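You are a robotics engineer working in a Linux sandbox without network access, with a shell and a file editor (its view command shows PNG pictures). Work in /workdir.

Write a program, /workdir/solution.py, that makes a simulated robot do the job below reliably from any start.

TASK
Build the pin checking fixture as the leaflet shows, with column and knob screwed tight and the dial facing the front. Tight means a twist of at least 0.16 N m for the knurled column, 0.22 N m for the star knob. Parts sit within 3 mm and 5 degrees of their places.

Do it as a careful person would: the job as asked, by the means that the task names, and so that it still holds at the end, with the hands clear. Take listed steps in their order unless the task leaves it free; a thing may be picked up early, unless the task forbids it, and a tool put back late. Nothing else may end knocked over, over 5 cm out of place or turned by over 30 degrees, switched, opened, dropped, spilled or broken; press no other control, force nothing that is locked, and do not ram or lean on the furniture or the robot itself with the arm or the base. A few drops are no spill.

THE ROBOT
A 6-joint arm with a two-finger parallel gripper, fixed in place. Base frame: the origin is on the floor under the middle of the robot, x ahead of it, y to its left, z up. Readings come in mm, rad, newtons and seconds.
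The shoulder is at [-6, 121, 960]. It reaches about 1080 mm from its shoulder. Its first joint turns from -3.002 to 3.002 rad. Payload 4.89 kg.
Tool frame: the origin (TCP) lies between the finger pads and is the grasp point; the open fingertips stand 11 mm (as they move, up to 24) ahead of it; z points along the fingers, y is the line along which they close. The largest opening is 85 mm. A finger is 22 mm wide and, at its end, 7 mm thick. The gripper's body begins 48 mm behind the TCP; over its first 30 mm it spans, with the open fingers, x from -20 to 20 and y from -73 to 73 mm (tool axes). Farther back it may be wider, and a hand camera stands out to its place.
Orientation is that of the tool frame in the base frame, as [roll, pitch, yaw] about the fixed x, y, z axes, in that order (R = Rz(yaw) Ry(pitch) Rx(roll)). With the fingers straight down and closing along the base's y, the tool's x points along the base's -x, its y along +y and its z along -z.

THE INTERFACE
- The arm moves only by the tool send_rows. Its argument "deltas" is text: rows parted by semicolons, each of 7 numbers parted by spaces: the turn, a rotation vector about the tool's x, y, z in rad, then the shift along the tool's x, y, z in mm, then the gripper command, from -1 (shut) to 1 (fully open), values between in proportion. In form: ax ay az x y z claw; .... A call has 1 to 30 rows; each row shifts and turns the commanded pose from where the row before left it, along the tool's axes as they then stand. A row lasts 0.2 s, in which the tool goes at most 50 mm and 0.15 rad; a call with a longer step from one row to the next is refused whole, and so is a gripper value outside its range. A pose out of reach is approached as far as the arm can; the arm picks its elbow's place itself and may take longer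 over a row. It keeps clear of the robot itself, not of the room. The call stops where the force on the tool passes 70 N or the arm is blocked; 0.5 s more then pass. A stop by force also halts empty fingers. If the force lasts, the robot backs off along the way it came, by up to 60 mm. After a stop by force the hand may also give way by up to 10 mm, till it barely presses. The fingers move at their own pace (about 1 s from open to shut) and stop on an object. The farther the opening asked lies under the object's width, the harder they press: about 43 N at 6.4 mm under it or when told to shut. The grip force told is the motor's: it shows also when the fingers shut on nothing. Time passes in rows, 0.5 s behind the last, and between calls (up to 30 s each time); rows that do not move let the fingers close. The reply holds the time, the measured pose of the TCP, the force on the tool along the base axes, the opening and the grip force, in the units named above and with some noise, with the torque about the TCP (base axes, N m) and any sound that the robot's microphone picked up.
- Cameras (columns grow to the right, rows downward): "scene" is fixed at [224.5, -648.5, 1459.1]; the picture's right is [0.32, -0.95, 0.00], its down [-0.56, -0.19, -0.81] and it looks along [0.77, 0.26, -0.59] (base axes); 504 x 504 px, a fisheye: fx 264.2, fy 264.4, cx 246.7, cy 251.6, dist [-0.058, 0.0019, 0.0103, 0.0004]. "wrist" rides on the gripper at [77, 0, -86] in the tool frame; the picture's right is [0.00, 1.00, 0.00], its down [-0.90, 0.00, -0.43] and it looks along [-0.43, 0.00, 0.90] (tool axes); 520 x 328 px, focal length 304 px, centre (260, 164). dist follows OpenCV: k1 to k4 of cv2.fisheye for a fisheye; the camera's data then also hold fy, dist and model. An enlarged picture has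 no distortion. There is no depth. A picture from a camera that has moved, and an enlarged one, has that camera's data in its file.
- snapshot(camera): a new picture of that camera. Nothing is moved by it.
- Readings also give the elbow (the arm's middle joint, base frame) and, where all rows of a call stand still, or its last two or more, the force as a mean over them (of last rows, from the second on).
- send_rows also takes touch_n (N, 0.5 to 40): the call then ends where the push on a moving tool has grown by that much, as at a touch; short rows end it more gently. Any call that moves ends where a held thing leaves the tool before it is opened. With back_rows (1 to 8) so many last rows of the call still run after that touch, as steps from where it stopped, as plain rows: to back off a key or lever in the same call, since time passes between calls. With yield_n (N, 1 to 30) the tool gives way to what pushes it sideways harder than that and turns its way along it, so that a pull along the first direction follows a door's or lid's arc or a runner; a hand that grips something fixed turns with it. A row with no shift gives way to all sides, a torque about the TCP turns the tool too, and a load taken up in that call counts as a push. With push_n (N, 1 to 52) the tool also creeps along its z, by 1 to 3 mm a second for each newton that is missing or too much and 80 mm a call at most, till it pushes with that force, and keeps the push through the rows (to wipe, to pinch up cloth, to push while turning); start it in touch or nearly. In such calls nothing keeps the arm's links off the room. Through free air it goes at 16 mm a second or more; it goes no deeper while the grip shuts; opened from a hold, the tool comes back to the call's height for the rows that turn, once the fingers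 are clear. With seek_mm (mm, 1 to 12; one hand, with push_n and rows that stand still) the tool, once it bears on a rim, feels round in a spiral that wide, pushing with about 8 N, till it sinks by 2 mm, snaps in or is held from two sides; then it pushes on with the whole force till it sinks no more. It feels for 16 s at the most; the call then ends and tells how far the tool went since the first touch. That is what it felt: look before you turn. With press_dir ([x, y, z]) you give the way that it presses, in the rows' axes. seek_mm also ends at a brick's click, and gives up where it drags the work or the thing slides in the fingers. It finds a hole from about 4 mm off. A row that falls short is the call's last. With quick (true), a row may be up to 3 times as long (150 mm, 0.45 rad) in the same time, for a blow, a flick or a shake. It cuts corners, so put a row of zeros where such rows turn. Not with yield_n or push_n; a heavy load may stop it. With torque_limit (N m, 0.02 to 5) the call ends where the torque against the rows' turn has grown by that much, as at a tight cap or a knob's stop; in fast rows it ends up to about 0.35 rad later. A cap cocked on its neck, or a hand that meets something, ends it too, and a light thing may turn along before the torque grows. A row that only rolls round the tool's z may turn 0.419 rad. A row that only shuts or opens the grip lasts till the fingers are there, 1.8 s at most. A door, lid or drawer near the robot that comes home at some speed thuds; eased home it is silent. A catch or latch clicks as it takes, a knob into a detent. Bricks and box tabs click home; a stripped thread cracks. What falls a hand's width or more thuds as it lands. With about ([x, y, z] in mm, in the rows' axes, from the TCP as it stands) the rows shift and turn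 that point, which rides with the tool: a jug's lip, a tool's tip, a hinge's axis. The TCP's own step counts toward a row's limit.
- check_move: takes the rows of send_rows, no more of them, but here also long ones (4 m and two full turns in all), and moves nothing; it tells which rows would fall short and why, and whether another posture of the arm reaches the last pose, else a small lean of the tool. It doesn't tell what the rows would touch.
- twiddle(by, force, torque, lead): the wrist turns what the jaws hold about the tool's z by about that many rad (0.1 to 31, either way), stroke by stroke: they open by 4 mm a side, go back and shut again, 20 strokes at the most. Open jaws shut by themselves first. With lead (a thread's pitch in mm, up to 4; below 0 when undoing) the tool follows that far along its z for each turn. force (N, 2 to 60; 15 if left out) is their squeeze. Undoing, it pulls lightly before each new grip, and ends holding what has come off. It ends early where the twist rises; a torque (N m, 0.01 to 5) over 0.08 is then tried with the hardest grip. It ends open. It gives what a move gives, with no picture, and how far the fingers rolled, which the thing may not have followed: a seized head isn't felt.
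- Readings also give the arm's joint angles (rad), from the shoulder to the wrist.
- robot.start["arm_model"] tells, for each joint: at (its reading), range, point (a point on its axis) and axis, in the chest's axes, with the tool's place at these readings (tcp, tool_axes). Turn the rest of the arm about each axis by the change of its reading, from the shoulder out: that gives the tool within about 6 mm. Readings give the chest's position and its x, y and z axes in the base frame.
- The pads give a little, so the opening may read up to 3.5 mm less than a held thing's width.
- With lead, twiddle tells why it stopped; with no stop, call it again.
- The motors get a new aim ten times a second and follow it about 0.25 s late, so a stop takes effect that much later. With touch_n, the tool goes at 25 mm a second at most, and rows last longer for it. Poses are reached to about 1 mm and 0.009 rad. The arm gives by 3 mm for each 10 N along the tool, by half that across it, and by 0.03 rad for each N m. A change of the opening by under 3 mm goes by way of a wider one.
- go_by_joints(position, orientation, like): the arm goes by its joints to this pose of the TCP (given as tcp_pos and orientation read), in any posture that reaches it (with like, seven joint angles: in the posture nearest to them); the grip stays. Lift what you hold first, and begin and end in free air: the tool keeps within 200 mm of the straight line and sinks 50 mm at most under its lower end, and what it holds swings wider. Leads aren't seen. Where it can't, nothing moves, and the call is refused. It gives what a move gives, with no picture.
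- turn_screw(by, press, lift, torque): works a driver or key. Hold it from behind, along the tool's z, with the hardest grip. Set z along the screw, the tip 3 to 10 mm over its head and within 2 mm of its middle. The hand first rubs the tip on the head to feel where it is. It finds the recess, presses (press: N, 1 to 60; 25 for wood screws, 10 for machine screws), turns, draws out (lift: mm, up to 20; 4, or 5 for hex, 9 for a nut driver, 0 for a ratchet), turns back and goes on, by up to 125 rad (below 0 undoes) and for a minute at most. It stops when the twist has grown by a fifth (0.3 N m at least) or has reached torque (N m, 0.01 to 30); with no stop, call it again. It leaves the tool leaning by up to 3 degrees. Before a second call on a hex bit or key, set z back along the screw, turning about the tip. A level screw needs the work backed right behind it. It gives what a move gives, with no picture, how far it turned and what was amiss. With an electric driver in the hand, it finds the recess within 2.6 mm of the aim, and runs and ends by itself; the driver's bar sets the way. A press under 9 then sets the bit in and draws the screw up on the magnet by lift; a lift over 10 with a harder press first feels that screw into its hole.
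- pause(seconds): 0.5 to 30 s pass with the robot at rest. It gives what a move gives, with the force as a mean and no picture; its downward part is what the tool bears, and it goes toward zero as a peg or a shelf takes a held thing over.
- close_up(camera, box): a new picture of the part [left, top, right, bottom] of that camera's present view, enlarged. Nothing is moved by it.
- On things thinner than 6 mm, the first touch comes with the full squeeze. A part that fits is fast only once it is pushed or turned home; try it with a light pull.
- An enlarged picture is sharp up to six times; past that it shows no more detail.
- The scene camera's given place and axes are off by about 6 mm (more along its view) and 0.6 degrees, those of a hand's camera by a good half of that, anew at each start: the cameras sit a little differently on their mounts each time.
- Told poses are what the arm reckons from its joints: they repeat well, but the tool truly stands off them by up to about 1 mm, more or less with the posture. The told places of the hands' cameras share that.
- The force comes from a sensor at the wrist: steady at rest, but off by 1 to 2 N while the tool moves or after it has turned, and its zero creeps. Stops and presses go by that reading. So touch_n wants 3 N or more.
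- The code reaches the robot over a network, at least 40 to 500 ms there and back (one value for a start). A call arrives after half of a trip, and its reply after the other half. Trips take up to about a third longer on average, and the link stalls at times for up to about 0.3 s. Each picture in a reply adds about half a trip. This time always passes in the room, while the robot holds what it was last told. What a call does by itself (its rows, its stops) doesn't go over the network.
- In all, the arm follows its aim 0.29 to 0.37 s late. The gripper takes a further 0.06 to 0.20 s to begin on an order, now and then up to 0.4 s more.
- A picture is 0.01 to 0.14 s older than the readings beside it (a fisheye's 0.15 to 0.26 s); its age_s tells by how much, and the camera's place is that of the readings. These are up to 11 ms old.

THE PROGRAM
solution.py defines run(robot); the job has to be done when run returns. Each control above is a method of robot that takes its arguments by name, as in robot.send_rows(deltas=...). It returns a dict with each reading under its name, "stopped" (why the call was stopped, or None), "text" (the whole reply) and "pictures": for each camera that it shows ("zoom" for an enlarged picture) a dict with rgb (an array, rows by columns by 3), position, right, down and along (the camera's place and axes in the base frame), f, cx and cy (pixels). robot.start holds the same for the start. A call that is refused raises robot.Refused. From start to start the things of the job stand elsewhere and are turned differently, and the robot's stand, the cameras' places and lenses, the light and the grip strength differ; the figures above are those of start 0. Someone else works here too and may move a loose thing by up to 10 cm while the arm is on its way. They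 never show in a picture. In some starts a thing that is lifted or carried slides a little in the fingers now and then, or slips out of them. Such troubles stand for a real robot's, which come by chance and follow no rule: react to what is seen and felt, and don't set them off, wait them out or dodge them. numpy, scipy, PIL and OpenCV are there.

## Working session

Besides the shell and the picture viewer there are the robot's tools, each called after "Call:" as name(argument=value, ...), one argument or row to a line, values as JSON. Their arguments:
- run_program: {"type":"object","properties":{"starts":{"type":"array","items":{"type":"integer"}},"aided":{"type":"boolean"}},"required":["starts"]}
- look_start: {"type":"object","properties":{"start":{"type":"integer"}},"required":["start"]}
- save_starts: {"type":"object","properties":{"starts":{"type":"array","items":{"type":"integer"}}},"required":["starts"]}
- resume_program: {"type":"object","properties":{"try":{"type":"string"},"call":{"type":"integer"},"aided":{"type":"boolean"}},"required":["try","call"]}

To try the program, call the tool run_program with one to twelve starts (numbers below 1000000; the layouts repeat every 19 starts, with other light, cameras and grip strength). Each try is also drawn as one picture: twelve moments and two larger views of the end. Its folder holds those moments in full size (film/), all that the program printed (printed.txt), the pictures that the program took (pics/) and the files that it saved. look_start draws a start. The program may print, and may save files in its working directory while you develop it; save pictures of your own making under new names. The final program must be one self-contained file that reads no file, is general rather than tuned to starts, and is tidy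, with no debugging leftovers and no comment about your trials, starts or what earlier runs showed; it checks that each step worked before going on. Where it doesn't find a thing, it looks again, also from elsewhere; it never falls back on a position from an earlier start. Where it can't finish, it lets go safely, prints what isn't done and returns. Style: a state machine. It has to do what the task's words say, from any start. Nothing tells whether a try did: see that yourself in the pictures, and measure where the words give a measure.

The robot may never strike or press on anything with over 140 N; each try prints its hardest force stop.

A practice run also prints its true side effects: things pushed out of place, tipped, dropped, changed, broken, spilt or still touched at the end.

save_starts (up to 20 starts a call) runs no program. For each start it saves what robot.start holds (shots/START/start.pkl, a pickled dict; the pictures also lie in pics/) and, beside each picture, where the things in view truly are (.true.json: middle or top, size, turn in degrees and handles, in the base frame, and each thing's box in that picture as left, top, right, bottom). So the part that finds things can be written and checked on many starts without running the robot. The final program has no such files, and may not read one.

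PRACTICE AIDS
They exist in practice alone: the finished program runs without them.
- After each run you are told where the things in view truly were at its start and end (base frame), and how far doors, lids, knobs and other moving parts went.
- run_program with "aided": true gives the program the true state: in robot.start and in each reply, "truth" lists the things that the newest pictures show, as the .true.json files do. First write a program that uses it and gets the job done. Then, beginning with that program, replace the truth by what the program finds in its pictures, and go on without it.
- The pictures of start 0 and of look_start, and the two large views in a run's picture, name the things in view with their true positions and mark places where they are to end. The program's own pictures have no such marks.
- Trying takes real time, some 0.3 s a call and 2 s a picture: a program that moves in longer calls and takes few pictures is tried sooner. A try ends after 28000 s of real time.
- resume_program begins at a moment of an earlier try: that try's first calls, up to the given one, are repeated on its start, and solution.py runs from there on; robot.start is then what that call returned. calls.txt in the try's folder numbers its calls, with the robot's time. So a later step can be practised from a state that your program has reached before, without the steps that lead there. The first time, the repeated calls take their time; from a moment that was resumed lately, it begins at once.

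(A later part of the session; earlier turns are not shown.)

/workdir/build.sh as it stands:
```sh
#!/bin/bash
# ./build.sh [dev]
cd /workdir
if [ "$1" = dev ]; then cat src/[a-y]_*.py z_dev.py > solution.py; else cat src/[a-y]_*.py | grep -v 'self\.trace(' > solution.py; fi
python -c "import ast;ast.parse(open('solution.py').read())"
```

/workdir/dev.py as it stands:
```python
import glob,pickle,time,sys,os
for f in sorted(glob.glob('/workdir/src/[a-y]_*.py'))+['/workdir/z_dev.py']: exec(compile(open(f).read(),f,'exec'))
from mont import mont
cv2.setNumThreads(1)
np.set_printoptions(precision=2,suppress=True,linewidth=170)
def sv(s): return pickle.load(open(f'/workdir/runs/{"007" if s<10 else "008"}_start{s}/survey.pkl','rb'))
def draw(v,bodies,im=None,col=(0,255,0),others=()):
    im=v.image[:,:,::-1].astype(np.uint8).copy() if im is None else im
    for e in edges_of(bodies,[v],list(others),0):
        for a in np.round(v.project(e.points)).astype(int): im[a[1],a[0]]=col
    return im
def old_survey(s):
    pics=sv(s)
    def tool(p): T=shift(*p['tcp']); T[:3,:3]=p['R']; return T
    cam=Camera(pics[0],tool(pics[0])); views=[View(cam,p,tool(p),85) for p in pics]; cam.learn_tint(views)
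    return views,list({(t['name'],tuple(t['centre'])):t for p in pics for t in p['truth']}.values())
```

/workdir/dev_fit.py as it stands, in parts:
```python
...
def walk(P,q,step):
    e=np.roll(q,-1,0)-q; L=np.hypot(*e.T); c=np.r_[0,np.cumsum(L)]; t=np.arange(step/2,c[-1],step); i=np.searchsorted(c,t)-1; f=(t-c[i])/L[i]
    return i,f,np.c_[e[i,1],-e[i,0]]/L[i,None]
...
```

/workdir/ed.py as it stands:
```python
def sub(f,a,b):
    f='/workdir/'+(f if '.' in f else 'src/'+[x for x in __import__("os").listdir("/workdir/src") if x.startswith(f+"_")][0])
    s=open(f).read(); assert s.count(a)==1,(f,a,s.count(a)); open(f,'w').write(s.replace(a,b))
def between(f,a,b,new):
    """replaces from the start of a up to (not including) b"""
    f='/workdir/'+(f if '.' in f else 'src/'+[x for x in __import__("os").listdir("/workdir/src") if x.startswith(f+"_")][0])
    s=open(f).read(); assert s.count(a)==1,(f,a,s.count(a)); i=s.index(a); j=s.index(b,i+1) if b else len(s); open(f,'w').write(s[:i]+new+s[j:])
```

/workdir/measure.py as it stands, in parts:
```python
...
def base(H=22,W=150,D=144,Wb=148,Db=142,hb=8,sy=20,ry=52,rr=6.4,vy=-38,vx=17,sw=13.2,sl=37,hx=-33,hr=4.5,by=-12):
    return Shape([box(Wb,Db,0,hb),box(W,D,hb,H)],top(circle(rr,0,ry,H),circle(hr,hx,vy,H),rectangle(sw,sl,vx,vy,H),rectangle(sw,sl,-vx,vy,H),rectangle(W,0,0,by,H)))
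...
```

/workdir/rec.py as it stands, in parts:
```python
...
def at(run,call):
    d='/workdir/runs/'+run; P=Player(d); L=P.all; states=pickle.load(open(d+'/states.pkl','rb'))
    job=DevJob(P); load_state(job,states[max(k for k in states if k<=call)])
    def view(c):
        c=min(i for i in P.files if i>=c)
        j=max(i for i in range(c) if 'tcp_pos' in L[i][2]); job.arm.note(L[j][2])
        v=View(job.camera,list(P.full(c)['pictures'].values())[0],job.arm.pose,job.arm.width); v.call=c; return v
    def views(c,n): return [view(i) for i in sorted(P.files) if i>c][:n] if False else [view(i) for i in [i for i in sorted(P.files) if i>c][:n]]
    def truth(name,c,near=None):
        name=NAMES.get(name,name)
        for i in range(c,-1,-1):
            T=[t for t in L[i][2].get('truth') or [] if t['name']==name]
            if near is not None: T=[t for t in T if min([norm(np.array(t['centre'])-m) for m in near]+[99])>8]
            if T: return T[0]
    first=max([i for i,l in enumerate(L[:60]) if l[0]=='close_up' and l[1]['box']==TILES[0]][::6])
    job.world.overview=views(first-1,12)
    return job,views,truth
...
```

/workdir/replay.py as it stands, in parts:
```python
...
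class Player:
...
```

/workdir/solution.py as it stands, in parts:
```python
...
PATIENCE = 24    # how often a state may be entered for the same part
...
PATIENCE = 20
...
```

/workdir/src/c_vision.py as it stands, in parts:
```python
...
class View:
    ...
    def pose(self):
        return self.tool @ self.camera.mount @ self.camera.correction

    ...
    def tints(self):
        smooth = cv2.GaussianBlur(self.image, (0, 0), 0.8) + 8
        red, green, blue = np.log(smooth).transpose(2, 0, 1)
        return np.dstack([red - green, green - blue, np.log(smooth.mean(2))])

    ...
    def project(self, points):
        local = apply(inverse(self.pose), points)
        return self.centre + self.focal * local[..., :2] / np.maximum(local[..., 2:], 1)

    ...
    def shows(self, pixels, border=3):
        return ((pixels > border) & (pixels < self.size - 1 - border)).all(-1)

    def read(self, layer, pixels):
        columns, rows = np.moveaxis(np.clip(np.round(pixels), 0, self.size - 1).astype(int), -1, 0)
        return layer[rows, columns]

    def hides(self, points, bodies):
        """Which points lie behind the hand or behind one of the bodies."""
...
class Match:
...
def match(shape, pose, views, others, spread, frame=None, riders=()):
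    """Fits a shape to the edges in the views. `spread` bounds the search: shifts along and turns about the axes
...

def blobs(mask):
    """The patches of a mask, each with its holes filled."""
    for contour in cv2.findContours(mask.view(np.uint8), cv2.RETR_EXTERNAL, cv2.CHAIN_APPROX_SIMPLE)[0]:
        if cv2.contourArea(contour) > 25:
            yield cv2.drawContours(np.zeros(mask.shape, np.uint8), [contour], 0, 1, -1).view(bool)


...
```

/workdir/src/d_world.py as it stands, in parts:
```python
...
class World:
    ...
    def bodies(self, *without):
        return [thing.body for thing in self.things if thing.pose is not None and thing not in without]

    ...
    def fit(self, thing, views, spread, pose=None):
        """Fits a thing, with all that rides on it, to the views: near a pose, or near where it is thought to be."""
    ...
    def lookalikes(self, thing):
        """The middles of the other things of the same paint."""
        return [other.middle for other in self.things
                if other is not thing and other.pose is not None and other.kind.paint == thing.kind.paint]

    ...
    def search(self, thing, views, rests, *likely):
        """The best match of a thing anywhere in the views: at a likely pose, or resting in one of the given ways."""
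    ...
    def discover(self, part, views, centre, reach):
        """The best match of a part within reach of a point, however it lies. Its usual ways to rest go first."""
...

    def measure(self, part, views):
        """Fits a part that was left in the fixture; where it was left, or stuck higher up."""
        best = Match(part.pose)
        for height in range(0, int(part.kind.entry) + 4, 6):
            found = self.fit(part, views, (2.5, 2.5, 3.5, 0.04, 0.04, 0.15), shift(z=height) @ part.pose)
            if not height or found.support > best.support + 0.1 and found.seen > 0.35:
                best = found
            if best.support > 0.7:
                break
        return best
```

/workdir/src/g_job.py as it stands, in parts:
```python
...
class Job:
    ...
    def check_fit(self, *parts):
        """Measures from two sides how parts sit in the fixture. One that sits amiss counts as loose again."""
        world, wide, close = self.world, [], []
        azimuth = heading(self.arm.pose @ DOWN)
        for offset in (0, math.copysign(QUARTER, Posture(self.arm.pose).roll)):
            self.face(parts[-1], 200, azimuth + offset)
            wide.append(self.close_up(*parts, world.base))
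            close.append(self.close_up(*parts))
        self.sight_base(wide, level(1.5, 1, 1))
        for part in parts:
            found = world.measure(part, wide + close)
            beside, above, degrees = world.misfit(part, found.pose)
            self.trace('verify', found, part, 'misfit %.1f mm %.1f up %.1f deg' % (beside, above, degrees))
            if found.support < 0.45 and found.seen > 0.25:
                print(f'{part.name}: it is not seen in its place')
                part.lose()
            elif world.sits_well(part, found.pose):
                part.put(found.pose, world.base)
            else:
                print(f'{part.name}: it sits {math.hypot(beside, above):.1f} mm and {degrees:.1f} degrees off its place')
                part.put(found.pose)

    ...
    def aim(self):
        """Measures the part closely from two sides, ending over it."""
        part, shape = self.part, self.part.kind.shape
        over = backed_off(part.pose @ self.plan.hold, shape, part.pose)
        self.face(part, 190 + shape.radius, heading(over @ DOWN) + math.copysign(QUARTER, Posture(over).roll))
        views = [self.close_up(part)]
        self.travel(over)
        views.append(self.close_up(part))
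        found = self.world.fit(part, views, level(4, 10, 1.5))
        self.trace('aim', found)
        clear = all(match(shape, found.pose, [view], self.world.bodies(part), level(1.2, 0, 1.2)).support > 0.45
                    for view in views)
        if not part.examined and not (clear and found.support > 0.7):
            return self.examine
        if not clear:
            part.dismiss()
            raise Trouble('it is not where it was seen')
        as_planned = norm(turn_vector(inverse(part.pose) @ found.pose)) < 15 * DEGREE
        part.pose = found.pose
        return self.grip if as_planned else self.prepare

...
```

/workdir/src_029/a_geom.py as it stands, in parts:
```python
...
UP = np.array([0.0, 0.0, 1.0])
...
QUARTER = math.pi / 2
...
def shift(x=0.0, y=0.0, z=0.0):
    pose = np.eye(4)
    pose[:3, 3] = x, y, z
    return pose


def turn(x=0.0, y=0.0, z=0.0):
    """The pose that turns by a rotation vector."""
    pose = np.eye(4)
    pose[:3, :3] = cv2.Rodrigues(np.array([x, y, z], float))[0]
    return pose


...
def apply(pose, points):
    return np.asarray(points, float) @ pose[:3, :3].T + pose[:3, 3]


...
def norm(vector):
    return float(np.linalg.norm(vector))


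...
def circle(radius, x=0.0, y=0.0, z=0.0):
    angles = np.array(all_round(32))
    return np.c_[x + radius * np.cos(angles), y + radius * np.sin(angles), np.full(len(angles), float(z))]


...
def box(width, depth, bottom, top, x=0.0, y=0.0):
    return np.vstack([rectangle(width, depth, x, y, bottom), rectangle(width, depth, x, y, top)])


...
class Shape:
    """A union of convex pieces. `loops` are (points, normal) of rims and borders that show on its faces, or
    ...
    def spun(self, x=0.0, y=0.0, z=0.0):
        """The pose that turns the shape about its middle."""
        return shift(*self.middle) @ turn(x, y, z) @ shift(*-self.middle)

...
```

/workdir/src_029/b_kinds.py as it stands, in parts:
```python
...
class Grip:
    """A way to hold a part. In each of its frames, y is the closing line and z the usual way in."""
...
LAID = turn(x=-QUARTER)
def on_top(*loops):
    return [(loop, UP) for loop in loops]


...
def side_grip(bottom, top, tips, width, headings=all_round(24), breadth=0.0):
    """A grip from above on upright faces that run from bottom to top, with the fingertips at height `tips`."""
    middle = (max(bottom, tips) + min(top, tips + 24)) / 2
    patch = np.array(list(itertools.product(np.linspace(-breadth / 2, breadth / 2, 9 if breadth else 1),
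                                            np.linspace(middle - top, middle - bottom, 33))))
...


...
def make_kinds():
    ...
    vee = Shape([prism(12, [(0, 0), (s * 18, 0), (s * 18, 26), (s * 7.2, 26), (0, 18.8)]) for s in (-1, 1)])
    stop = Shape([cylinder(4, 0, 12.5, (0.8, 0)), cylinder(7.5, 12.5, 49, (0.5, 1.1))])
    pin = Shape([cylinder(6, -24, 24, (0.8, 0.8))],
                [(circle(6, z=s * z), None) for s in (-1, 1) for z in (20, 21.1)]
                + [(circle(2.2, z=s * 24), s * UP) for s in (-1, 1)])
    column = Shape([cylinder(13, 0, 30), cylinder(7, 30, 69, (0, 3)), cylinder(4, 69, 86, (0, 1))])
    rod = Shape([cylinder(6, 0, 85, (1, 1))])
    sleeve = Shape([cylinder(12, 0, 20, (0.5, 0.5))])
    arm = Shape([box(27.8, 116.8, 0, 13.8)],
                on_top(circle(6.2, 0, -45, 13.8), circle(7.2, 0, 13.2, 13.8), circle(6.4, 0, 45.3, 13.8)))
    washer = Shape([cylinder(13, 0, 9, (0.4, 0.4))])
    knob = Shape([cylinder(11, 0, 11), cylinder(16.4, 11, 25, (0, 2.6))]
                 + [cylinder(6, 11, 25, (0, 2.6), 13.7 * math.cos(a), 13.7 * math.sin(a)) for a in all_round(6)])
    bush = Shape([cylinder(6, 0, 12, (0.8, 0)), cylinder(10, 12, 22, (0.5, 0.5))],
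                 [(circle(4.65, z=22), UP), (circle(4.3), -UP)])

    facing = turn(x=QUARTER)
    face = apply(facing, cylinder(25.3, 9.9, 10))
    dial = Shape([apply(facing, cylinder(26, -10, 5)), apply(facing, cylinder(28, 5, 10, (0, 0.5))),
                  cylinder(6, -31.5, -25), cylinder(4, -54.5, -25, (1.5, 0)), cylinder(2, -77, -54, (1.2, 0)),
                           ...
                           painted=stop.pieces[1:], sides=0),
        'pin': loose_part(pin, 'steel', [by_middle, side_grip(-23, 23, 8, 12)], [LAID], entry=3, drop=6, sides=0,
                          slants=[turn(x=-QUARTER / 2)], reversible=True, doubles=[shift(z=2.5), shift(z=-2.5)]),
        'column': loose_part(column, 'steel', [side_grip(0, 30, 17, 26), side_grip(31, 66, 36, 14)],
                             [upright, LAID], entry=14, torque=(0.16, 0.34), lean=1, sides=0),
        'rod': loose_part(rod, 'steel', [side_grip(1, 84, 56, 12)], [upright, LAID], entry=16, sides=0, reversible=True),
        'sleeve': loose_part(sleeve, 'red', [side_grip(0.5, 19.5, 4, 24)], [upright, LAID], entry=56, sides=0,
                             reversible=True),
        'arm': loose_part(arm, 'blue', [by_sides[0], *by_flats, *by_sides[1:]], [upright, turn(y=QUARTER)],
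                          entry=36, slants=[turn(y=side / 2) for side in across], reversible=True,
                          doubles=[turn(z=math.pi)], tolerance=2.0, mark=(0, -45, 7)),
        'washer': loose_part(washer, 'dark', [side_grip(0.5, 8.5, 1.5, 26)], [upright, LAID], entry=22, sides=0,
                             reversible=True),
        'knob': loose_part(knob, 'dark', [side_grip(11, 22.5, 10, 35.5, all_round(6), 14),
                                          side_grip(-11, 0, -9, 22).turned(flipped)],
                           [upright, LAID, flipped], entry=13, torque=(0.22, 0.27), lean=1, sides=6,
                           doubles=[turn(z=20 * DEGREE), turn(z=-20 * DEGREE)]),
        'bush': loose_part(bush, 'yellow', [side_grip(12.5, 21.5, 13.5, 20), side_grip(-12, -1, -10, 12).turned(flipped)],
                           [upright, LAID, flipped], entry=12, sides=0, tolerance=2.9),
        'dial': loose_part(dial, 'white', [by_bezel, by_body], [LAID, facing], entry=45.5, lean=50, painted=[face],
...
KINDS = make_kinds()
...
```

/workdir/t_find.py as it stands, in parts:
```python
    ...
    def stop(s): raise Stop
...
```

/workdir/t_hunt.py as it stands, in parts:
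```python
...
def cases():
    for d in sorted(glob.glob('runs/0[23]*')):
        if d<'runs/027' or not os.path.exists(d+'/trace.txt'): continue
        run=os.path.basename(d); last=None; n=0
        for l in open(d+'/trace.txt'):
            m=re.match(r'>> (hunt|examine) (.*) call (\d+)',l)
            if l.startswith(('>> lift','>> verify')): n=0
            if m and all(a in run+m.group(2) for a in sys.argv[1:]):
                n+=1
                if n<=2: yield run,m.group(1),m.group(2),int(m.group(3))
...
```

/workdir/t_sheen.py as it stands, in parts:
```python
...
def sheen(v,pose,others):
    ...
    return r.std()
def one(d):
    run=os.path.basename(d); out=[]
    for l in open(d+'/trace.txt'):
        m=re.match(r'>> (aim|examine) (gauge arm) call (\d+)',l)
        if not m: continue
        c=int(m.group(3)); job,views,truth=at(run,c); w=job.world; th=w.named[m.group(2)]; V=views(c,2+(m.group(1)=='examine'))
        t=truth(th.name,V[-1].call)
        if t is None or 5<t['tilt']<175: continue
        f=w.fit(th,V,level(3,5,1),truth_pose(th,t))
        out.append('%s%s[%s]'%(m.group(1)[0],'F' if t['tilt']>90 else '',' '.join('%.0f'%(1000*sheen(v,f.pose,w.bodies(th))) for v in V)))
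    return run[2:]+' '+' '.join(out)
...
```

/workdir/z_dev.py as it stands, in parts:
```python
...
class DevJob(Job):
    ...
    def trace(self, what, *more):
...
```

```bash
cd /workdir; export OMP_NUM_THREADS=1; cat > t_ver.py <<'EOF'
"""low-support verifications, tried with discover"""
from rec import *
import re
from multiprocessing import Pool
def cases():
    for d in sorted(glob.glob('runs/0[23]*')):
        if d<'runs/027' or not os.path.exists(d+'/trace.txt'): continue
        lines=open(d+'/trace.txt').read().split('\n'); heads=[(i,int(re.search(r'call (\d+)',l).group(1))) for i,l in enumerate(lines) if l.startswith('>> ')]
        for i,l in enumerate(lines):
            m=re.match(r'   verify s=(\S+) .*\] (.*) misfit',l)
            if m and float(m.group(1))<float(sys.argv[1]):
                nxt=[c for j,c in heads if j>i][0]
                yield os.path.basename(d),m.group(2),nxt,l[:16]+l[l.index('misfit'):]
def one(case):
    run,name,c,l=case
    job,views,truth=at(run,c); w=job.world; th=w.named[name]
    P=sorted(i for i in Player('/workdir/runs/'+run).files if i<=c)[-4:]; V=views(P[0]-1,4)
    th.carrier=None; th.place=w.base.pose@th.seat; t0=time.time()
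    m=w.measure(th,V)
    f=w.discover(th,V[::2],th.middle,th.kind.shape.radius+22)
    t=truth(name,c,w.lookalikes(th)); true=np.array(t['centre'],float)
    d=lambda p: norm(apply(p,th.kind.shape.middle)-true)
    f4=w.fit(th,V,(1,1,1,.02,.02,.02),f.pose) if f.pose is not None else f
    return '%s %s %s | measure s=%.2f d=%.1f | discover s=%.2f (all four %.2f) d=%.1f %.0fs'%(run,name,l,m.support,d(m.pose),f.support,f4.support,d(f.pose) if f.pose is not None else -1,time.time()-t0)
with Pool(2) as p: print('\n'.join(p.map(one,list(cases()))))
EOF
timeout 550 python t_ver.py 0.735
```

```text
027_start10 guide rod    verify s=0.69misfit 0.1 mm 0.5 up 0.4 deg | measure s=0.68 d=0.6 | discover s=0.66 (all four 0.47) d=7.6 6s
027_start11 reference pin    verify s=0.72misfit 0.3 mm 1.9 up 2.0 deg | measure s=0.61 d=0.6 | discover s=0.62 (all four 0.54) d=6.0 17s
027_start11 reference pin    verify s=0.73misfit 3.3 mm 0.2 up 0.7 deg | measure s=0.67 d=0.5 | discover s=0.70 (all four 0.57) d=6.3 9s
027_start13 reference pin    verify s=0.56misfit 1.5 mm 6.5 up 0.2 deg | measure s=0.60 d=0.3 | discover s=0.56 (all four 0.37) d=19.1 15s
027_start16 right vee block    verify s=0.71misfit 1.0 mm 0.6 up 1.1 deg | measure s=0.69 d=0.7 | discover s=0.85 (all four 0.62) d=4.0 9s
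027_start16 reference pin    verify s=0.61misfit 2.0 mm 2.7 up 2.4 deg | measure s=0.50 d=5.6 | discover s=0.58 (all four 0.46) d=10.6 15s
027_start16 right vee block    verify s=0.62misfit 0.8 mm 1.3 up 3.2 deg | measure s=0.62 d=4.1 | discover s=0.69 (all four 0.54) d=28.0 9s
027_start16 reference pin    verify s=0.56misfit 1.7 mm 2.2 up 1.1 deg | measure s=0.51 d=8.1 | discover s=0.73 (all four 0.67) d=5.4 13s
027_start18 dial gauge    verify s=0.70misfit 0.7 mm 0.0 up 0.3 deg | measure s=0.64 d=1.1 | discover s=0.41 (all four 0.47) d=114.4 20s
028_start39 dial gauge    verify s=0.73misfit 1.4 mm 1.4 up 0.9 deg | measure s=0.77 d=0.7 | discover s=0.69 (all four 0.75) d=1.2 23s
028_start41 dial gauge    verify s=0.27misfit 4.5 mm 4.1 up 0.9 deg | measure s=0.26 d=170.7 | discover s=0.66 (all four 0.80) d=128.7 22s
028_start49 guide rod    verify s=0.72misfit 0.4 mm 0.2 up 0.1 deg | measure s=0.71 d=0.6 | discover s=0.62 (all four 0.64) d=190.8 3s
029_start57 reference pin    verify s=0.51misfit 1.8 mm 1.4 up 2.9 deg | measure s=0.50 d=17.3 | discover s=0.74 (all four 0.82) d=0.7 15s
029_start57 reference pin    verify s=0.64misfit 1.9 mm 1.7 up 3.7 deg | measure s=0.63 d=18.0 | discover s=0.65 (all four 0.68) d=17.8 19s
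029_start66 reference pin    verify s=0.73misfit 0.2 mm 0.9 up 0.9 deg | measure s=0.73 d=0.6 | discover s=0.69 (all four 0.74) d=0.6 17s
029_start75 reference pin    verify s=0.72misfit 0.2 mm 0.7 up 1.0 deg | measure s=0.71 d=0.2 | discover s=0.66 (all four 0.72) d=0.7 11s
029_start75 reference pin    verify s=0.70misfit 1.3 mm 0.6 up 0.2 deg | measure s=0.72 d=0.7 | discover s=0.71 (all four 0.70) d=127.4 11s
029_start75 reference pin    verify s=0.73misfit 1.1 mm 0.6 up 0.3 deg | measure s=0.73 d=0.4 | discover s=0.80 (all four 0.71) d=1.1 10s
```

```bash
cd /workdir; export OMP_NUM_THREADS=1; cat > /tmp/e2.py <<'EOF'
from ed import sub, between
sub('b',"""    arm = Shape([box(27.8, 116.8, 0, 13.8)],
                on_top(circle(6.2, 0, -45, 13.8), circle(7.2, 0, 13.2, 13.8), circle(6.4, 0, 45.3, 13.8)))
""","""    arm = Shape([box(27.8, 116.8, 0, 13.8)],
                [(circle(radius, 0, y, z), normal) for radius, y in ((6.2, -45), (7.2, 13.2), (6.4, 45.3))
                 for z, normal in ((13.8, UP), (0, -UP))])
""")
sub('b',"""[by_sides[0], *by_flats, *by_sides[1:]], [upright, turn(y=QUARTER)],
                          entry=36, slants=[turn(y=side / 2) for side in across], reversible=True,
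                          doubles=[turn(z=math.pi)], tolerance=2.0, mark=(0, -45, 7)),""",
"""[by_sides[0], *by_flats, *by_sides[1:]],
                          [upright, turn(y=QUARTER), LAID, facing], entry=36, reversible=True,
                          slants=[turn(y=side / 2) for side in across], doubles=[turn(z=math.pi)], tolerance=2.0,
                          mark=(0, -45, 7)),""")
sub('c',"def blobs(mask):",'''def shows_underside(pose, views, others):
    """Whether the gauge arm, lying flat, has its underside up: that is evenly lit, while its top has a patchy sheen."""
    spots = np.array(list(itertools.product(np.linspace(-11.5, 11.5, 9), (*range(-34, 3, 6), 24, 29, 34), [13.8])))
    for view in views:
        pixels = view.project(apply(pose, spots))
        seen = view.shows(pixels) & ~view.hides(apply(pose, spots), others)
        if seen.sum() >= 40:
            brightness = view.read(cv2.GaussianBlur(view.tints[..., 2], (0, 0), 1), pixels[seen])
            trends = np.c_[spots[seen], spots[seen, 1] ** 2]
            if np.std(brightness - trends @ np.linalg.lstsq(trends, brightness, rcond=None)[0]) < 0.04:
                return True
    return False


def blobs(mask):''')
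sub('g',"""        as_planned = norm(""","""        may_be_turned_over = part.kind is KINDS['arm'] and part.last_seen is not None and found.pose[2, 2] > 0.99
        if may_be_turned_over and shows_underside(found.pose, views, self.world.bodies(part)):
            print(f'{part.name}: it lies upside down')
            found.pose = found.pose @ shape.spun(y=math.pi)
        as_planned = norm(""")
between('d',"    def measure(self, part, views):",None,'''    def measure(self, part, wide, close):
        """Fits a part that was left in the fixture: where it was left, stuck higher up, or else anywhere near."""
        best = Match(part.pose)
        for height in range(0, int(part.kind.entry) + 4, 6):
            found = self.fit(part, wide + close, (2.5, 2.5, 3.5, 0.04, 0.04, 0.15), shift(z=height) @ part.pose)
            if not height or found.support > best.support + 0.1 and found.seen > 0.35:
                best = found
            if best.support > 0.7:
                return best
        lead = self.discover(part, wide, part.middle, part.kind.shape.radius + 22)
        found = self.fit(part, wide + close, (1, 1, 1, 0.02, 0.02, 0.02), lead.pose)
        return found if found.support > max(best.support + 0.15, 0.65) else best
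''')
sub('g',"world.measure(part, wide + close)","world.measure(part, wide, close)")
EOF
python /tmp/e2.py; ./build.sh dev; cat t_rest.py
```

```text
"""re-orientation plans for all rests and some odd poses"""
from dev import *
from multiprocessing import Pool
def one(s):
    pics=sv(s); st=pickle.load(open(f'shots/{s}/start.pkl','rb'))
    class R: start=st
    job=Job(R); w=job.world
    truth=list({(t['name'],tuple(t['centre'])):t for p in pics for t in p['truth']}.values())
    for th in w.things:
        c=[t for t in truth if t['name']==NAMES.get(th.name,th.name)]
        if c and not th.carrier: th.pose=truth_pose(th,c[0]); truth.remove(c[0])
    views,_=old_survey(s); w.map_bench(views); w.overview=views; w.find_leaflet(); w.mark_clutter()
    out=[]; rng=np.random.default_rng(s)
    for p in w.parts:
        extra={'dial gauge':[resting(p.kind.shape,turn(y=QUARTER))],'gauge arm':[resting(p.kind.shape,turn(y=-QUARTER))],'knurled column':[resting(p.kind.shape,turn(x=-78*DEGREE))],
               'star knob':[resting(p.kind.shape,turn(x=50*DEGREE))],'brass bush':[resting(p.kind.shape,turn(x=70*DEGREE))],'reference pin':[resting(p.kind.shape,np.eye(4))]}.get(p.name,[])
        if p.name!='right vee block':
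          for k,rest in enumerate(p.kind.rests+extra):
            if k==0 and p.name not in('reference pin','guide rod'): continue
            p.put(None); spot=w.free_spots(p)[0]; p.put(shift(*spot)@turn(z=rng.uniform(-3,3))@rest); seq=[]; t0=time.time()
            for step in range(5):
                pl=job.planner.plan_fitting(p) or job.planner.plan_moving(p)
                if not pl: seq.append('NONE'); break
                l=lean_of(p.pose@pl.hold)/DEGREE
                if pl.fitting: seq.append('F%.0f/%.0f'%(l,lean_of(w.base.pose@pl.goal@pl.hold)/DEGREE)); break
                seq.append('m%.0f/%.0f'%(l,lean_of(pl.goal@pl.hold)/DEGREE)); p.put(pl.goal if min(abs(pl.goal[2,2]-r[2,2])+abs(pl.goal[2,0]-r[2,0]) for r in p.kind.rests)<.01 else shift(*pl.goal[:2,3],BENCH)@p.kind.rests[0])
            out.append('%s%d:%s(%.0fs)'%(p.name.split()[-1],k,'>'.join(seq),time.time()-t0))
        p.put(w.base.pose@p.seat,w.base)
    return '%d '%s+' '.join(out)
with Pool(2) as p:
    for r in p.imap(one,[int(a) for a in sys.argv[1:]] or range(19)): print(r,flush=True)
```

```bash
cd /workdir; export OMP_NUM_THREADS=1; sed -i "s/'gauge arm':\[resting(p.kind.shape,turn(y=-QUARTER))\]/'gauge arm':[resting(p.kind.shape,turn(y=-QUARTER)),resting(p.kind.shape,DOWN)]/; s/if p.name!='right vee block':/if p.name!='right vee block' and os.environ.get('P','') in p.name:/; s/abs(pl.goal\[2,2\]-r\[2,2\])+abs(pl.goal\[2,0\]-r\[2,0\])/abs(pl.goal[2,:3]-r[2,:3]).sum()/" t_rest.py; P='gauge arm' timeout 560 python t_rest.py 0 1 2 3 4 7 9 12
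```

```text
0 arm1:m0/45>F0/0(1s) arm2:m60/30>F0/0(0s) arm3:m60/30>F0/0(0s) arm4:m0/45>F0/0(0s) arm5:m60/30>m60/30>F0/0(0s)
1 arm1:m0/45>F0/0(1s) arm2:m60/30>F0/0(0s) arm3:m45/45>F0/0(0s) arm4:m0/45>F0/0(0s) arm5:m60/30>m60/30>F0/0(0s)
2 arm1:m0/45>F0/0(0s) arm2:m60/52>F0/0(1s) arm3:m60/52>F0/0(1s) arm4:m0/45>F0/0(0s) arm5:m60/30>m45/45>F0/0(0s)
3 arm1:m0/45>F0/0(0s) arm2:m60/30>F0/0(0s) arm3:m45/45>F0/0(0s) arm4:m0/45>F0/0(0s) arm5:m60/30>m60/30>F0/0(0s)
4 arm1:m0/45>F0/0(0s) arm2:m60/30>F0/0(0s) arm3:m60/30>F0/0(0s) arm4:m0/45>F0/0(0s) arm5:m60/30>m60/30>F0/0(0s)
7 arm1:m0/45>F0/0(0s) arm2:m60/30>F0/0(0s) arm3:m60/30>F0/0(0s) arm4:m0/45>F0/0(0s) arm5:m60/30>m60/30>F0/0(0s)
9 arm1:m0/45>F0/0(0s) arm2:m60/52>F0/0(1s) arm3:m60/30>F0/0(0s) arm4:m0/45>F0/0(0s) arm5:m15/75>m60/30>F0/0(0s)
12 arm1:m0/45>F0/0(0s) arm2:m60/30>F0/0(0s) arm3:m60/30>F0/0(0s) arm4:m0/45>F0/0(0s) arm5:m60/30>m45/45>F0/0(0s)
```

```bash
cd /workdir; export OMP_NUM_THREADS=1; cat > /tmp/e3.py <<'EOF'
from ed import sub, between
sub('b',"def loose_part(",'''def end_grip(bottom, top, radius):
    """A grip on the two ends of a round part that lies on its side."""
    return Grip([shift(z=(bottom + top) / 2) @ turn(x=side) for side in (QUARTER, -QUARTER)], top - bottom, 4.5,
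                circle(radius)[:, :2])


def loose_part(''')
sub('b',"""[side_grip(13, 48, 35, 15)], [upright, LAID, flipped], entry=12.5,
                           painted=stop.pieces[1:], sides=0),""","""[side_grip(13, 48, 35, 15), end_grip(0, 49, 3)], [upright, LAID, flipped],
                           entry=12.5, painted=stop.pieces[1:], sides=0),""")
sub('b',"""[by_middle, side_grip(-23, 23, 8, 12)], [LAID], entry=3, drop=6, sides=0,
                          slants=[turn(x=-QUARTER / 2)], reversible=True, doubles=[shift(z=2.5), shift(z=-2.5)]),""",
"""[by_middle, side_grip(-23, 23, 8, 12), end_grip(-24, 24, 4)], [LAID],
                          entry=3, drop=6, sides=0, slants=[turn(x=-QUARTER / 2)], reversible=True,
                          doubles=[shift(z=2.5), shift(z=-2.5)]),""")
sub('b',"""[side_grip(0.5, 19.5, 4, 24)], [upright, LAID], entry=56, sides=0,
                             reversible=True),""","""[side_grip(0.5, 19.5, 4, 24), end_grip(0, 20, 9)], [upright, LAID],
                             entry=56, sides=0, reversible=True),""")
sub('g',"""        may_be_turned_over = part.kind is KINDS['arm'] and part.last_seen is not None and found.pose[2, 2] > 0.99
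        if may_be_turned_over and shows_underside(found.pose, views, self.world.bodies(part)):
            print(f'{part.name}: it lies upside down')
""","""        has_fallen_flat = part.kind is KINDS['arm'] and part.last_seen is not None and found.pose[2, 2] > 0.99
        if has_fallen_flat and self.flips < 2 and shows_underside(found.pose, views, self.world.bodies(part)):
            print(f'{part.name}: it lies upside down')
            self.flips += 1
""")
sub('g',"        self.visits = coll","        self.flips = 0          # how often the gauge arm was found upside down\n        self.visits = coll")
EOF
python /tmp/e3.py; ./build.sh dev; timeout 560 python t_rest.py 0 5 | fold -w 220; cat resume.py; grep -n -E "INJECTED|>> choose gauge arm" runs/029_start59/trace.txt runs/029_start74/trace.txt runs/029_start60/trace.txt | cut -c1-120
```

```text
0 block1:m45/45>F0/0(1s) block2:m45/45>F0/0(0s) block3:m45/45>m60/30>F0/0(0s) stop1:m30/60>F0/0(0s) stop2:m30/60>m60/30>F0/0(0s) pin0:F0/0(0s) pin1:m45/45>F0/0(0s) column1:m30/60>F0/0(1s) column2:m48/30>F0/0(0s) rod0:F0/
0(0s) rod1:m15/75>F0/0(0s) sleeve1:m60/30>F0/0(0s) arm1:m0/45>F0/0(0s) arm2:m60/30>F0/0(0s) arm3:m60/30>F0/0(0s) arm4:m0/45>F0/0(0s) arm5:m15/75>m60/30>F0/0(0s) washer1:m30/60>F0/0(0s) knob1:m52/45>F0/0(0s) knob2:m45/45>
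m41/60>F0/0(1s) knob3:F50/0(0s) bush1:m60/30>F0/0(1s) bush2:m30/60>m45/45>F0/0(1s) bush3:F55/15(1s) gauge1:F60/33(0s) gauge2:m47/45>F60/33(1s)
5 block1:m60/30>F0/0(1s) block2:m45/45>F0/0(0s) block3:m30/60>m60/30>F0/0(0s) stop1:m30/60>F0/0(0s) stop2:m60/30>m60/30>F0/0(0s) pin0:F0/0(0s) pin1:m45/45>F0/0(0s) column1:m60/30>F0/0(1s) column2:m48/30>F0/0(0s) rod0:F0/
0(0s) rod1:m15/75>F0/0(0s) sleeve1:m45/45>F0/0(0s) arm1:m0/45>F0/0(1s) arm2:m60/30>F0/0(0s) arm3:m45/45>F0/0(0s) arm4:m0/45>F0/0(0s) arm5:m15/75>m60/30>F0/0(0s) washer1:m30/60>F0/0(0s) knob1:m52/45>F0/0(0s) knob2:m45/45>
m52/45>F0/0(0s) knob3:F50/0(0s) bush1:m45/45>F0/0(1s) bush2:m30/60>m60/30>F0/0(1s) bush3:F55/15(1s) gauge1:F60/41(1s) gauge2:m47/45>F45/47(1s)
"""python resume.py RUN CALL [experiment.py]: builds the dev solution with the state of RUN at its last 'choose' at or before CALL."""
import sys,os,pickle,base64,zlib,subprocess
d='/workdir/runs/'+sys.argv[1]; call=int(sys.argv[2])
states=pickle.load(open(d+'/states.pkl','rb'))
c=max(k for k in states if k<=call); print('resume at call',c)
subprocess.run(['/workdir/build.sh','dev'])
with open('/workdir/solution.py','a') as f:
    f.write('\n\nimport base64, zlib\nRESUME = pickle.loads(zlib.decompress(base64.b64decode(%r)))\n'%base64.b64encode(zlib.compress(pickle.dumps(states[c]))))
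    if len(sys.argv)>3: f.write(open(sys.argv[3]).read()+'\nEXPERIMENT = experiment\n')
runs/029_start59/trace.txt:94:INJECTED DROP reference pin row 14 of 19 [829. 210. 949.] base [831. 247. 759.]
runs/029_start59/trace.txt:142:INJECTED DROP knurled column row 5 of 13 [782. 356. 960.] base [831. 247. 759.]
runs/029_start59/trace.txt:198:INJECTED DROP guide rod row 5 of 12 [835. 228. 996.] base [831. 248. 759.]
runs/029_start59/trace.txt:302:INJECTED DROP gauge arm row 9 of 11 [832. 255. 907.] base [831. 248. 760.]
runs/029_start59/trace.txt:305:>> choose gauge arm call 432 t=962
runs/029_start59/trace.txt:310:>> choose gauge arm call 444 t=998
runs/029_start59/trace.txt:320:>> choose gauge arm call 451 t=1016
runs/029_start59/trace.txt:337:>> choose gauge arm call 473 t=1074
runs/029_start59/trace.txt:362:>> choose gauge arm call 506 t=1134
runs/029_start59/trace.txt:475:INJECTED DROP dial gauge row 7 of 25 [ 641.   31. 1000.] base [832. 248. 759.]
runs/029_start74/trace.txt:93:INJECTED DROP reference pin row 8 of 13 [532. 352. 950.] base [569. 345. 759.]
runs/029_start74/trace.txt:141:INJECTED DROP knurled column row 1 of 19 [543. 487. 961.] base [569. 345. 759.]
runs/029_start74/trace.txt:220:INJECTED DROP guide rod row 10 of 31 [625. 218. 996.] base [569. 344. 759.]
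runs/029_start74/trace.txt:295:INJECTED DROP gauge arm row 8 of 35 [469.  28. 981.] base [569. 344. 759.]
runs/029_start74/trace.txt:298:>> choose gauge arm call 408 t=882
runs/029_start74/trace.txt:302:>> choose gauge arm call 421 t=912
runs/029_start74/trace.txt:312:>> choose gauge arm call 428 t=930
runs/029_start74/trace.txt:336:>> choose gauge arm call 460 t=992
runs/029_start74/trace.txt:434:INJECTED DROP dial gauge row 11 of 34 [ 469.  157. 1000.] base [569. 344. 759.]
runs/029_start60/trace.txt:93:INJECTED DROP reference pin row 19 of 23 [584. -10. 925.] base [565.  22. 759.]
runs/029_start60/trace.txt:175:INJECTED DROP knurled column row 3 of 20 [671. 417. 960.] base [565.  22. 759.]
runs/029_start60/trace.txt:231:INJECTED DROP guide rod row 5 of 30 [692.  85. 995.] base [565.  22. 759.]
runs/029_start60/trace.txt:307:INJECTED DROP gauge arm row 7 of 29 [810. -26. 981.] base [565.  22. 759.]
runs/029_start60/trace.txt:310:>> choose gauge arm call 455 t=1098
runs/029_start60/trace.txt:314:>> choose gauge arm call 468 t=1130
runs/029_start60/trace.txt:324:>> choose gauge arm call 475 t=1148
runs/029_start60/trace.txt:348:>> choose gauge arm call 505 t=1202
runs/029_start60/trace.txt:459:INJECTED DROP dial gauge row 24 of 27 [590. -21. 959.] base [565.  23. 759.]
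```

```bash
cd /workdir; python resume.py 029_start74 408
```

```text
resume at call 408
```

Call:
resume_program(
  try="029_start74",
  call=408,
  aided=true,
)

```text
start 74: the program ran to its end; ended at 1537 s after 245 calls; force stops 0; side effects: none; picture: runs/030_start74/film.png
truly, at the start (base frame, mm): fixture base middle [570.0, 344.0, 759.0], turned -100.0 degrees; vee block middle [644.0, 499.0, 753.0], turned -107.0 degrees; vee block middle [406.0, 492.0, 753.0], turned 97.0 degrees; reference pin middle [452.0, 580.0, 763.0], turned -15.0 degrees; guide rod middle [619.0, 156.0, 788.0], turned -78.0 degrees; height sleeve middle [346.0, 473.0, 750.0], turned -139.0 degrees; gauge arm middle [412.0, -27.0, 747.0], turned 38.0 degrees; thick washer middle [353.0, 628.0, 744.0], turned -107.0 degrees; brass bush middle [351.0, 210.0, 751.0], turned -74.0 degrees; dial gauge middle [467.0, 102.0, 750.0], turned 46.0 degrees; knurled column middle [544.0, 487.0, 783.0], turned 59.0 degrees; star knob middle [550.0, 554.0, 752.0], turned -51.0 degrees
truly, at the end (base frame, mm): fixture base middle [570.0, 344.0, 759.0], turned -101.0 degrees; vee block middle [529.0, 335.0, 771.0], turned 79.0 degrees; reference pin middle [532.0, 351.0, 785.0], turned 169.0 degrees; end stop middle [538.0, 383.0, 776.0], turned -57.0 degrees; guide rod middle [621.0, 335.0, 790.0], turned -136.0 degrees; gauge arm middle [576.0, 344.0, 821.0], turned -101.0 degrees; thick washer middle [590.0, 341.0, 833.0], turned -88.0 degrees; brass bush middle [533.0, 352.0, 826.0], turned -38.0 degrees; dial gauge middle [533.0, 352.0, 848.0], turned -100.0 degrees; knurled column middle [589.0, 341.0, 808.0], turned -40.0 degrees; star knob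 middle [589.0, 341.0, 850.0], turned -66.0 degrees; leaflet middle [862.0, 268.0, 873.0], turned -103.0 degrees; parts block middle [636.0, 77.0, 767.0], turned -78.0 degrees; pin cradle middle [452.0, 580.0, 750.0], turned -105.0 degrees
```

```bash
cd /workdir; python ev.py 030_start74; head -70 runs/030_start74/trace.txt | cut -c1-170
```

```text
030_start74 ok    | The fixture is built.
>> <lambda>  call 2 t=883
>> choose  call 2 t=883
>> hunt gauge arm call 2 t=883
>> examine gauge arm call 8 t=895
   examine 0.99 [427. -24. 747.] tilt 0 TRUE d=0.8 tilt 180
>> choose gauge arm call 15 t=913
>> inspect gauge arm call 15 t=913
   base s=0.92 seen=1.00 [ 568.99  344.28  740.04 -100.36]
   inspect s=1.00 seen=0.54 [-0.15 -0.07 -0.17  0.03 -0.01 -0.15] left vee block
   inspect s=0.98 seen=0.54 [-0.14  0.05 -0.17  0.01 -0.03 -0.11] right vee block
   inspect s=0.99 seen=1.00 [ 0.2   0.06 -0.04 -0.02 -0.09  0.  ] end stop
   inspect s=0.83 seen=1.00 [-0.11  0.   -0.24 -0.    0.06 -0.06] reference pin
   inspect s=0.81 seen=0.88 [-0.01 -0.01 -0.16 -0.03 -0.02 -0.  ] knurled column
   inspect s=0.84 seen=0.75 [-0.1  -0.11  0.02 -0.1   0.07 -0.  ] guide rod
   inspect s=0.96 seen=0.81 [ 0.02 -0.02  0.16  0.01  0.    0.01] height sleeve
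>> choose gauge arm call 22 t=932
>> prepare gauge arm call 22 t=932
   plan gauge arm FIT w 28 open 44 lean pick 0 tips [ 0.  -8.   2.5] goal [ 0.  7. 74.  0.  0.  0.]
>> aim gauge arm call 22 t=932
   aim s=0.82 seen=1.00 [ 0.02 -0.12  0.1  -0.    0.    0.17]
gauge arm: it lies upside down
>> prepare gauge arm call 27 t=947
   plan gauge arm MOVE w 28 open 44 lean pick 60 tips [0.  7.7 3.4] goal [ 433. -270.  798.  -69.   69.  -69.]
>> aim gauge arm call 27 t=947
   aim s=0.80 seen=1.00 [ 0.29 -0.03  0.36 -0.    0.   -0.18]
>> grip gauge arm call 31 t=955
   grip off [-0.45  0.32 -1.05 -0.01  0.11  0.  ] F [ 0.26 -0.16  0.03] w 28.0  
   load s=0.90 seen=0.44 [-0.65  0.09 -0.03 -0.09 -0.03  0.08]
>> lift gauge arm call 36 t=967
>> set_down gauge arm call 37 t=969
   load s=0.92 seen=0.44 [-0.28  0.09 -0.   -0.06 -0.13  0.05]
   load s=0.93 seen=0.45 [ 0.01  0.08  0.25 -0.08 -0.78  0.06]
   set down off [ 0.02 -1.    0.1   0.08 -0.3   0.37] F [ 1.  -0.2 -0.2] w 28.0 stopped in row 14: touch 
>> choose gauge arm call 45 t=990
>> locate gauge arm call 45 t=990
>> prepare gauge arm call 47 t=993
   plan gauge arm MOVE w 28 open 44 lean pick 60 tips [0.  5.6 6.6] goal [ 515.  -55.  740.   -0.   -0. -180.]
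>> aim gauge arm call 47 t=993
   aim s=0.99 seen=1.00 [-0.33  0.45 -0.25  0.    0.   -1.24]
>> grip gauge arm call 51 t=1002
   grip off [ 0.19  0.43  0.11  0.02 -0.13 -0.22] F [ 0.31 -0.31  0.1 ] w 28.0  
   load s=0.88 seen=0.90 [-0.13  0.03 -0.03  0.05 -0.21  0.05]
>> lift gauge arm call 56 t=1012
>> set_down gauge arm call 57 t=1014
   load s=0.80 seen=0.90 [-0.22 -0.01 -0.03  0.05 -0.12  0.06]
   load s=0.80 seen=0.90 [-0.14 -0.01 -0.16  0.04 -0.1   0.07]
   set down off [ 0.1   0.09 -0.1   0.05  0.08 -0.15] F [ 0.   0.  -0.1] w 28.0 stopped in row 14: touch 
>> choose gauge arm call 65 t=1035
>> locate gauge arm call 65 t=1035
>> prepare gauge arm call 67 t=1040
   plan gauge arm FIT w 28 open 44 lean pick 0 tips [0.  0.  2.5] goal [ 0.  7. 74.  0.  0.  0.]
>> aim gauge arm call 67 t=1040
   aim s=0.95 seen=1.00 [-0.59 -0.31  0.24  0.   -0.    0.06]
>> grip gauge arm call 71 t=1045
   grip off [ 0.03 -0.5   0.39  0.    0.21  0.16] F [-0.2   0.01  0.28] w 28.0  
   load s=0.98 seen=0.89 [ 0.04 -0.01 -0.06  0.   -0.01  0.12]
>> lift gauge arm call 76 t=1055
>> carry gauge arm call 77 t=1057
   base s=0.97 seen=0.76 [ 569.09  344.61  739.98 -100.27]
   load s=0.98 seen=0.88 [-0.09  0.04  0.03 -0.01  0.    0.08]
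   load s=0.98 seen=0.88 [-0.08  0.04  0.07 -0.01 -0.04  0.08]
   base s=0.97 seen=0.82 [ 569.03  344.22  739.93 -100.35]
>> seat gauge arm call 82 t=1064
   hover off [-0.24  0.44 39.57  0.06 -0.13  0.11] F [-3.48 -2.59  3.58] w 28.0  
   touch off [ 0.06  0.64  0.37  0.06 -0.13  0.11] F [-0.1 -0.4  0.3] w 28.0 stopped in row 24: touch 
   load s=0.91 seen=0.78 [ 0.03  0.02 -0.04 -0.   -0.03  0.02]
   load s=0.93 seen=0.78 [ 0.07  0.03 -0.24 -0.    0.06  0.02]
>> release gauge arm call 87 t=1079
>> verify gauge arm call 91 t=1086
   base s=0.88 seen=0.90 [ 569.07  344.53  739.78 -100.34]
```

```bash
cd /workdir; ls runs/030_start74; ls runs | tail -3; head -c 600 runs/030_start74/calls.txt
python - <<'EOF'
from ed import sub
sub('g',"""        return self.release if twist > asked + 0.04 else self.screw
""","""        print(f'{self.part.name}: twisted with {twist:.2f} N m')
        return self.release if twist > asked + 0.04 else self.screw
""")
EOF
./build.sh; wc solution.py; grep -n "trace" solution.py | head; python - <<'EOF'
import ast,re
s=open('/workdir/solution.py').read(); t=ast.parse(s)
names=[n.name for n in ast.walk(t) if isinstance(n,(ast.FunctionDef,ast.ClassDef))]+[x.id for n in t.body if isinstance(n,ast.Assign) for tg in n.targets for x in ast.walk(tg) if isinstance(x,ast.Name)]
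print([n for n in names if len(re.findall(r'\b'+n+r'\b',s))<2])
for f in ast.walk(t):
    if isinstance(f,ast.FunctionDef):
        st={n.id for n in ast.walk(f) if isinstance(n,ast.Name) and isinstance(n.ctx,ast.Store)}|{a.arg for a in f.args.args}; ld={n.id for n in ast.walk(f) if isinstance(n,ast.Name) and isinstance(n.ctx,ast.Load)}
        if st-ld-{'_','self'}: print(f.name,st-ld)
print(max(len(l) for l in s.split('\n')), sum(len(l)>120 for l in s.split('\n')))
EOF
```

```text
calls.txt
film
film.png
log.pkl
pics
printed.txt
solution.py
states.pkl
trace.txt
029_start74
029_start75
030_start74
1 1.6 s send_rows
2 7.9 s send_rows
3 8.0 s close_up
4 8.1 s close_up
5 11.9 s send_rows
6 12.0 s close_up
7 12.1 s close_up
8 13.9 s send_rows
9 13.9 s close_up
10 14.1 s close_up
11 15.8 s send_rows
12 15.9 s close_up
13 16.0 s close_up
14 19.4 s send_rows
15 19.5 s close_up
16 19.6 s close_up
17 21.4 s send_rows
18 21.4 s close_up
19 21.5 s close_up
20 31.0 s send_rows
21 31.0 s close_up
22 35.2 s send_rows
23 35.3 s close_up
24 39.5 s send_rows
25 39.6 s close_up
26 41.2 s send_rows
27 41.2 s close_up
28 45.4 s send_rows
29 45.5 s close_up
30 49.7 s send_rows
31 49.8 s close_up
32 78.5 s s  2033  12417 103863 solution.py
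781:    def __init__(self, shape, traces, others, centre, reach):
782:        """`traces` are pairs of a view and the mask of its pixels that may belong to the shape."""
788:                              for view, mask in traces], 0)
1004:    def traces(self, thing, view, paint, gaps=9):
1023:            for blob in blobs(self.traces(thing, view, thing.kind.paint)):
1080:            traces = [(view, np.any([self.traces(part, view, paint, round(6 * view.focal / norm(centre - view.eye)) | 1)
1082:            space = Space(kind.shape, traces, self.bodies(part), centre, reach)
[]
128 18
```

Call:
run_program(
  starts=[76,90],
  aided=false,
)

```text
start 76: the program ran to its end; ended at 1096 s after 470 calls; force stops 0; side effects: none; picture: runs/031_start76/film.png
truly, at the start (base frame, mm): fixture base middle [707.0, 178.0, 759.0], turned -88.0 degrees; vee block middle [586.0, 514.0, 753.0], turned 164.0 degrees; vee block middle [643.0, 294.0, 753.0], turned -108.0 degrees; reference pin middle [522.0, 421.0, 763.0], turned 13.0 degrees; end stop middle [673.0, 61.0, 764.0], turned -103.0 degrees; guide rod middle [716.0, 40.0, 788.0], turned -81.0 degrees; height sleeve middle [612.0, 345.0, 750.0], turned -26.0 degrees; gauge arm middle [506.0, -152.0, 747.0], turned 65.0 degrees; thick washer middle [725.0, 544.0, 744.0], turned 150.0 degrees; dial gauge middle [626.0, -115.0, 750.0], turned 160.0 degrees; knurled column middle [765.0, 332.0, 783.0], turned 46.0 degrees; star knob middle [661.0, 556.0, 752.0], turned 60.0 degrees; parts block middle [728.0, -39.0, 767.0], turned -81.0 degrees; pin cradle middle [522.0, 421.0, 750.0], turned -77.0 degrees
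truly, at the end (base frame, mm): fixture base middle [707.0, 178.0, 759.0], turned -88.0 degrees; vee block middle [668.0, 194.0, 771.0], turned 92.0 degrees; vee block middle [670.0, 160.0, 771.0], turned -88.0 degrees; reference pin middle [669.0, 177.0, 785.0], turned -178.0 degrees; end stop middle [668.0, 210.0, 776.0], turned -173.0 degrees; guide rod middle [759.0, 180.0, 790.0], turned 3.0 degrees; height sleeve middle [727.0, 179.0, 804.0], turned 20.0 degrees; gauge arm middle [714.0, 179.0, 821.0], turned -88.0 degrees; thick washer middle [727.0, 179.0, 833.0], turned 94.0 degrees; brass bush middle [669.0, 178.0, 826.0], turned -83.0 degrees; dial gauge middle [669.0, 178.0, 848.0], turned -88.0 degrees; knurled column middle [727.0, 179.0, 808.0], turned -39.0 degrees; star knob middle [727.0, 179.0, 850.0], turned 65.0 degrees; parts block middle [728.0, -39.0, 767.0], turned -81.0 degrees; leaflet middle [965.0, 315.0, 873.0], turned -100.0 degrees; pin cradle middle [522.0, 422.0, 750.0], turned -77.0 degrees
knurled column: twisted with 0.31 N m
star knob: twisted with 0.29 N m
The fixture is built.

start 90: the program ran to its end; ended at 1276 s after 564 calls; force stops 0; side effects: none; picture: runs/031_start90/film.png
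truly, at the start (base frame, mm): fixture base middle [597.0, 211.0, 759.0], turned 112.0 degrees; vee block middle [583.0, 72.0, 753.0], turned 125.0 degrees; vee block middle [780.0, 276.0, 753.0], turned 36.0 degrees; end stop middle [543.0, -23.0, 764.0], turned -98.0 degrees; guide rod middle [810.0, 57.0, 788.0], turned -82.0 degrees; height sleeve middle [881.0, 240.0, 750.0], turned -87.0 degrees; gauge arm middle [698.0, 16.0, 747.0], turned -21.0 degrees; brass bush middle [695.0, -29.0, 765.0], turned 145.0 degrees; dial gauge middle [817.0, -210.0, 750.0], turned 117.0 degrees; knurled column middle [661.0, 341.0, 783.0], turned -72.0 degrees; star knob middle [729.0, 390.0, 752.0], turned 67.0 degrees; parts block middle [821.0, -22.0, 767.0], turned -82.0 degrees; pin cradle middle [655.0, 502.0, 750.0], turned -126.0 degrees
truly, at the end (base frame, mm): fixture base middle [597.0, 211.0, 759.0], turned 112.0 degrees; vee block middle [639.0, 209.0, 771.0], turned 112.0 degrees; reference pin middle [633.0, 225.0, 785.0], turned -158.0 degrees; end stop middle [645.0, 194.0, 776.0], turned -99.0 degrees; guide rod middle [549.0, 191.0, 790.0], turned -10.0 degrees; height sleeve middle [579.0, 203.0, 804.0], turned 3.0 degrees; gauge arm middle [591.0, 208.0, 821.0], turned 111.0 degrees; thick washer middle [578.0, 203.0, 833.0], turned -133.0 degrees; dial gauge middle [633.0, 224.0, 848.0], turned 112.0 degrees; knurled column middle [579.0, 203.0, 808.0], turned 42.0 degrees; star knob middle [579.0, 203.0, 850.0], turned -93.0 degrees; parts block middle [821.0, -22.0, 767.0], turned -82.0 degrees; pin cradle middle [656.0, 501.0, 750.0], turned -126.0 degrees
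knurled column: twisted with 0.34 N m
gauge arm: it sits 2.5 mm and 4.5 degrees off its place
star knob: twisted with 0.30 N m
brass bush, examine: it is not where it was seen
The fixture is built.
```

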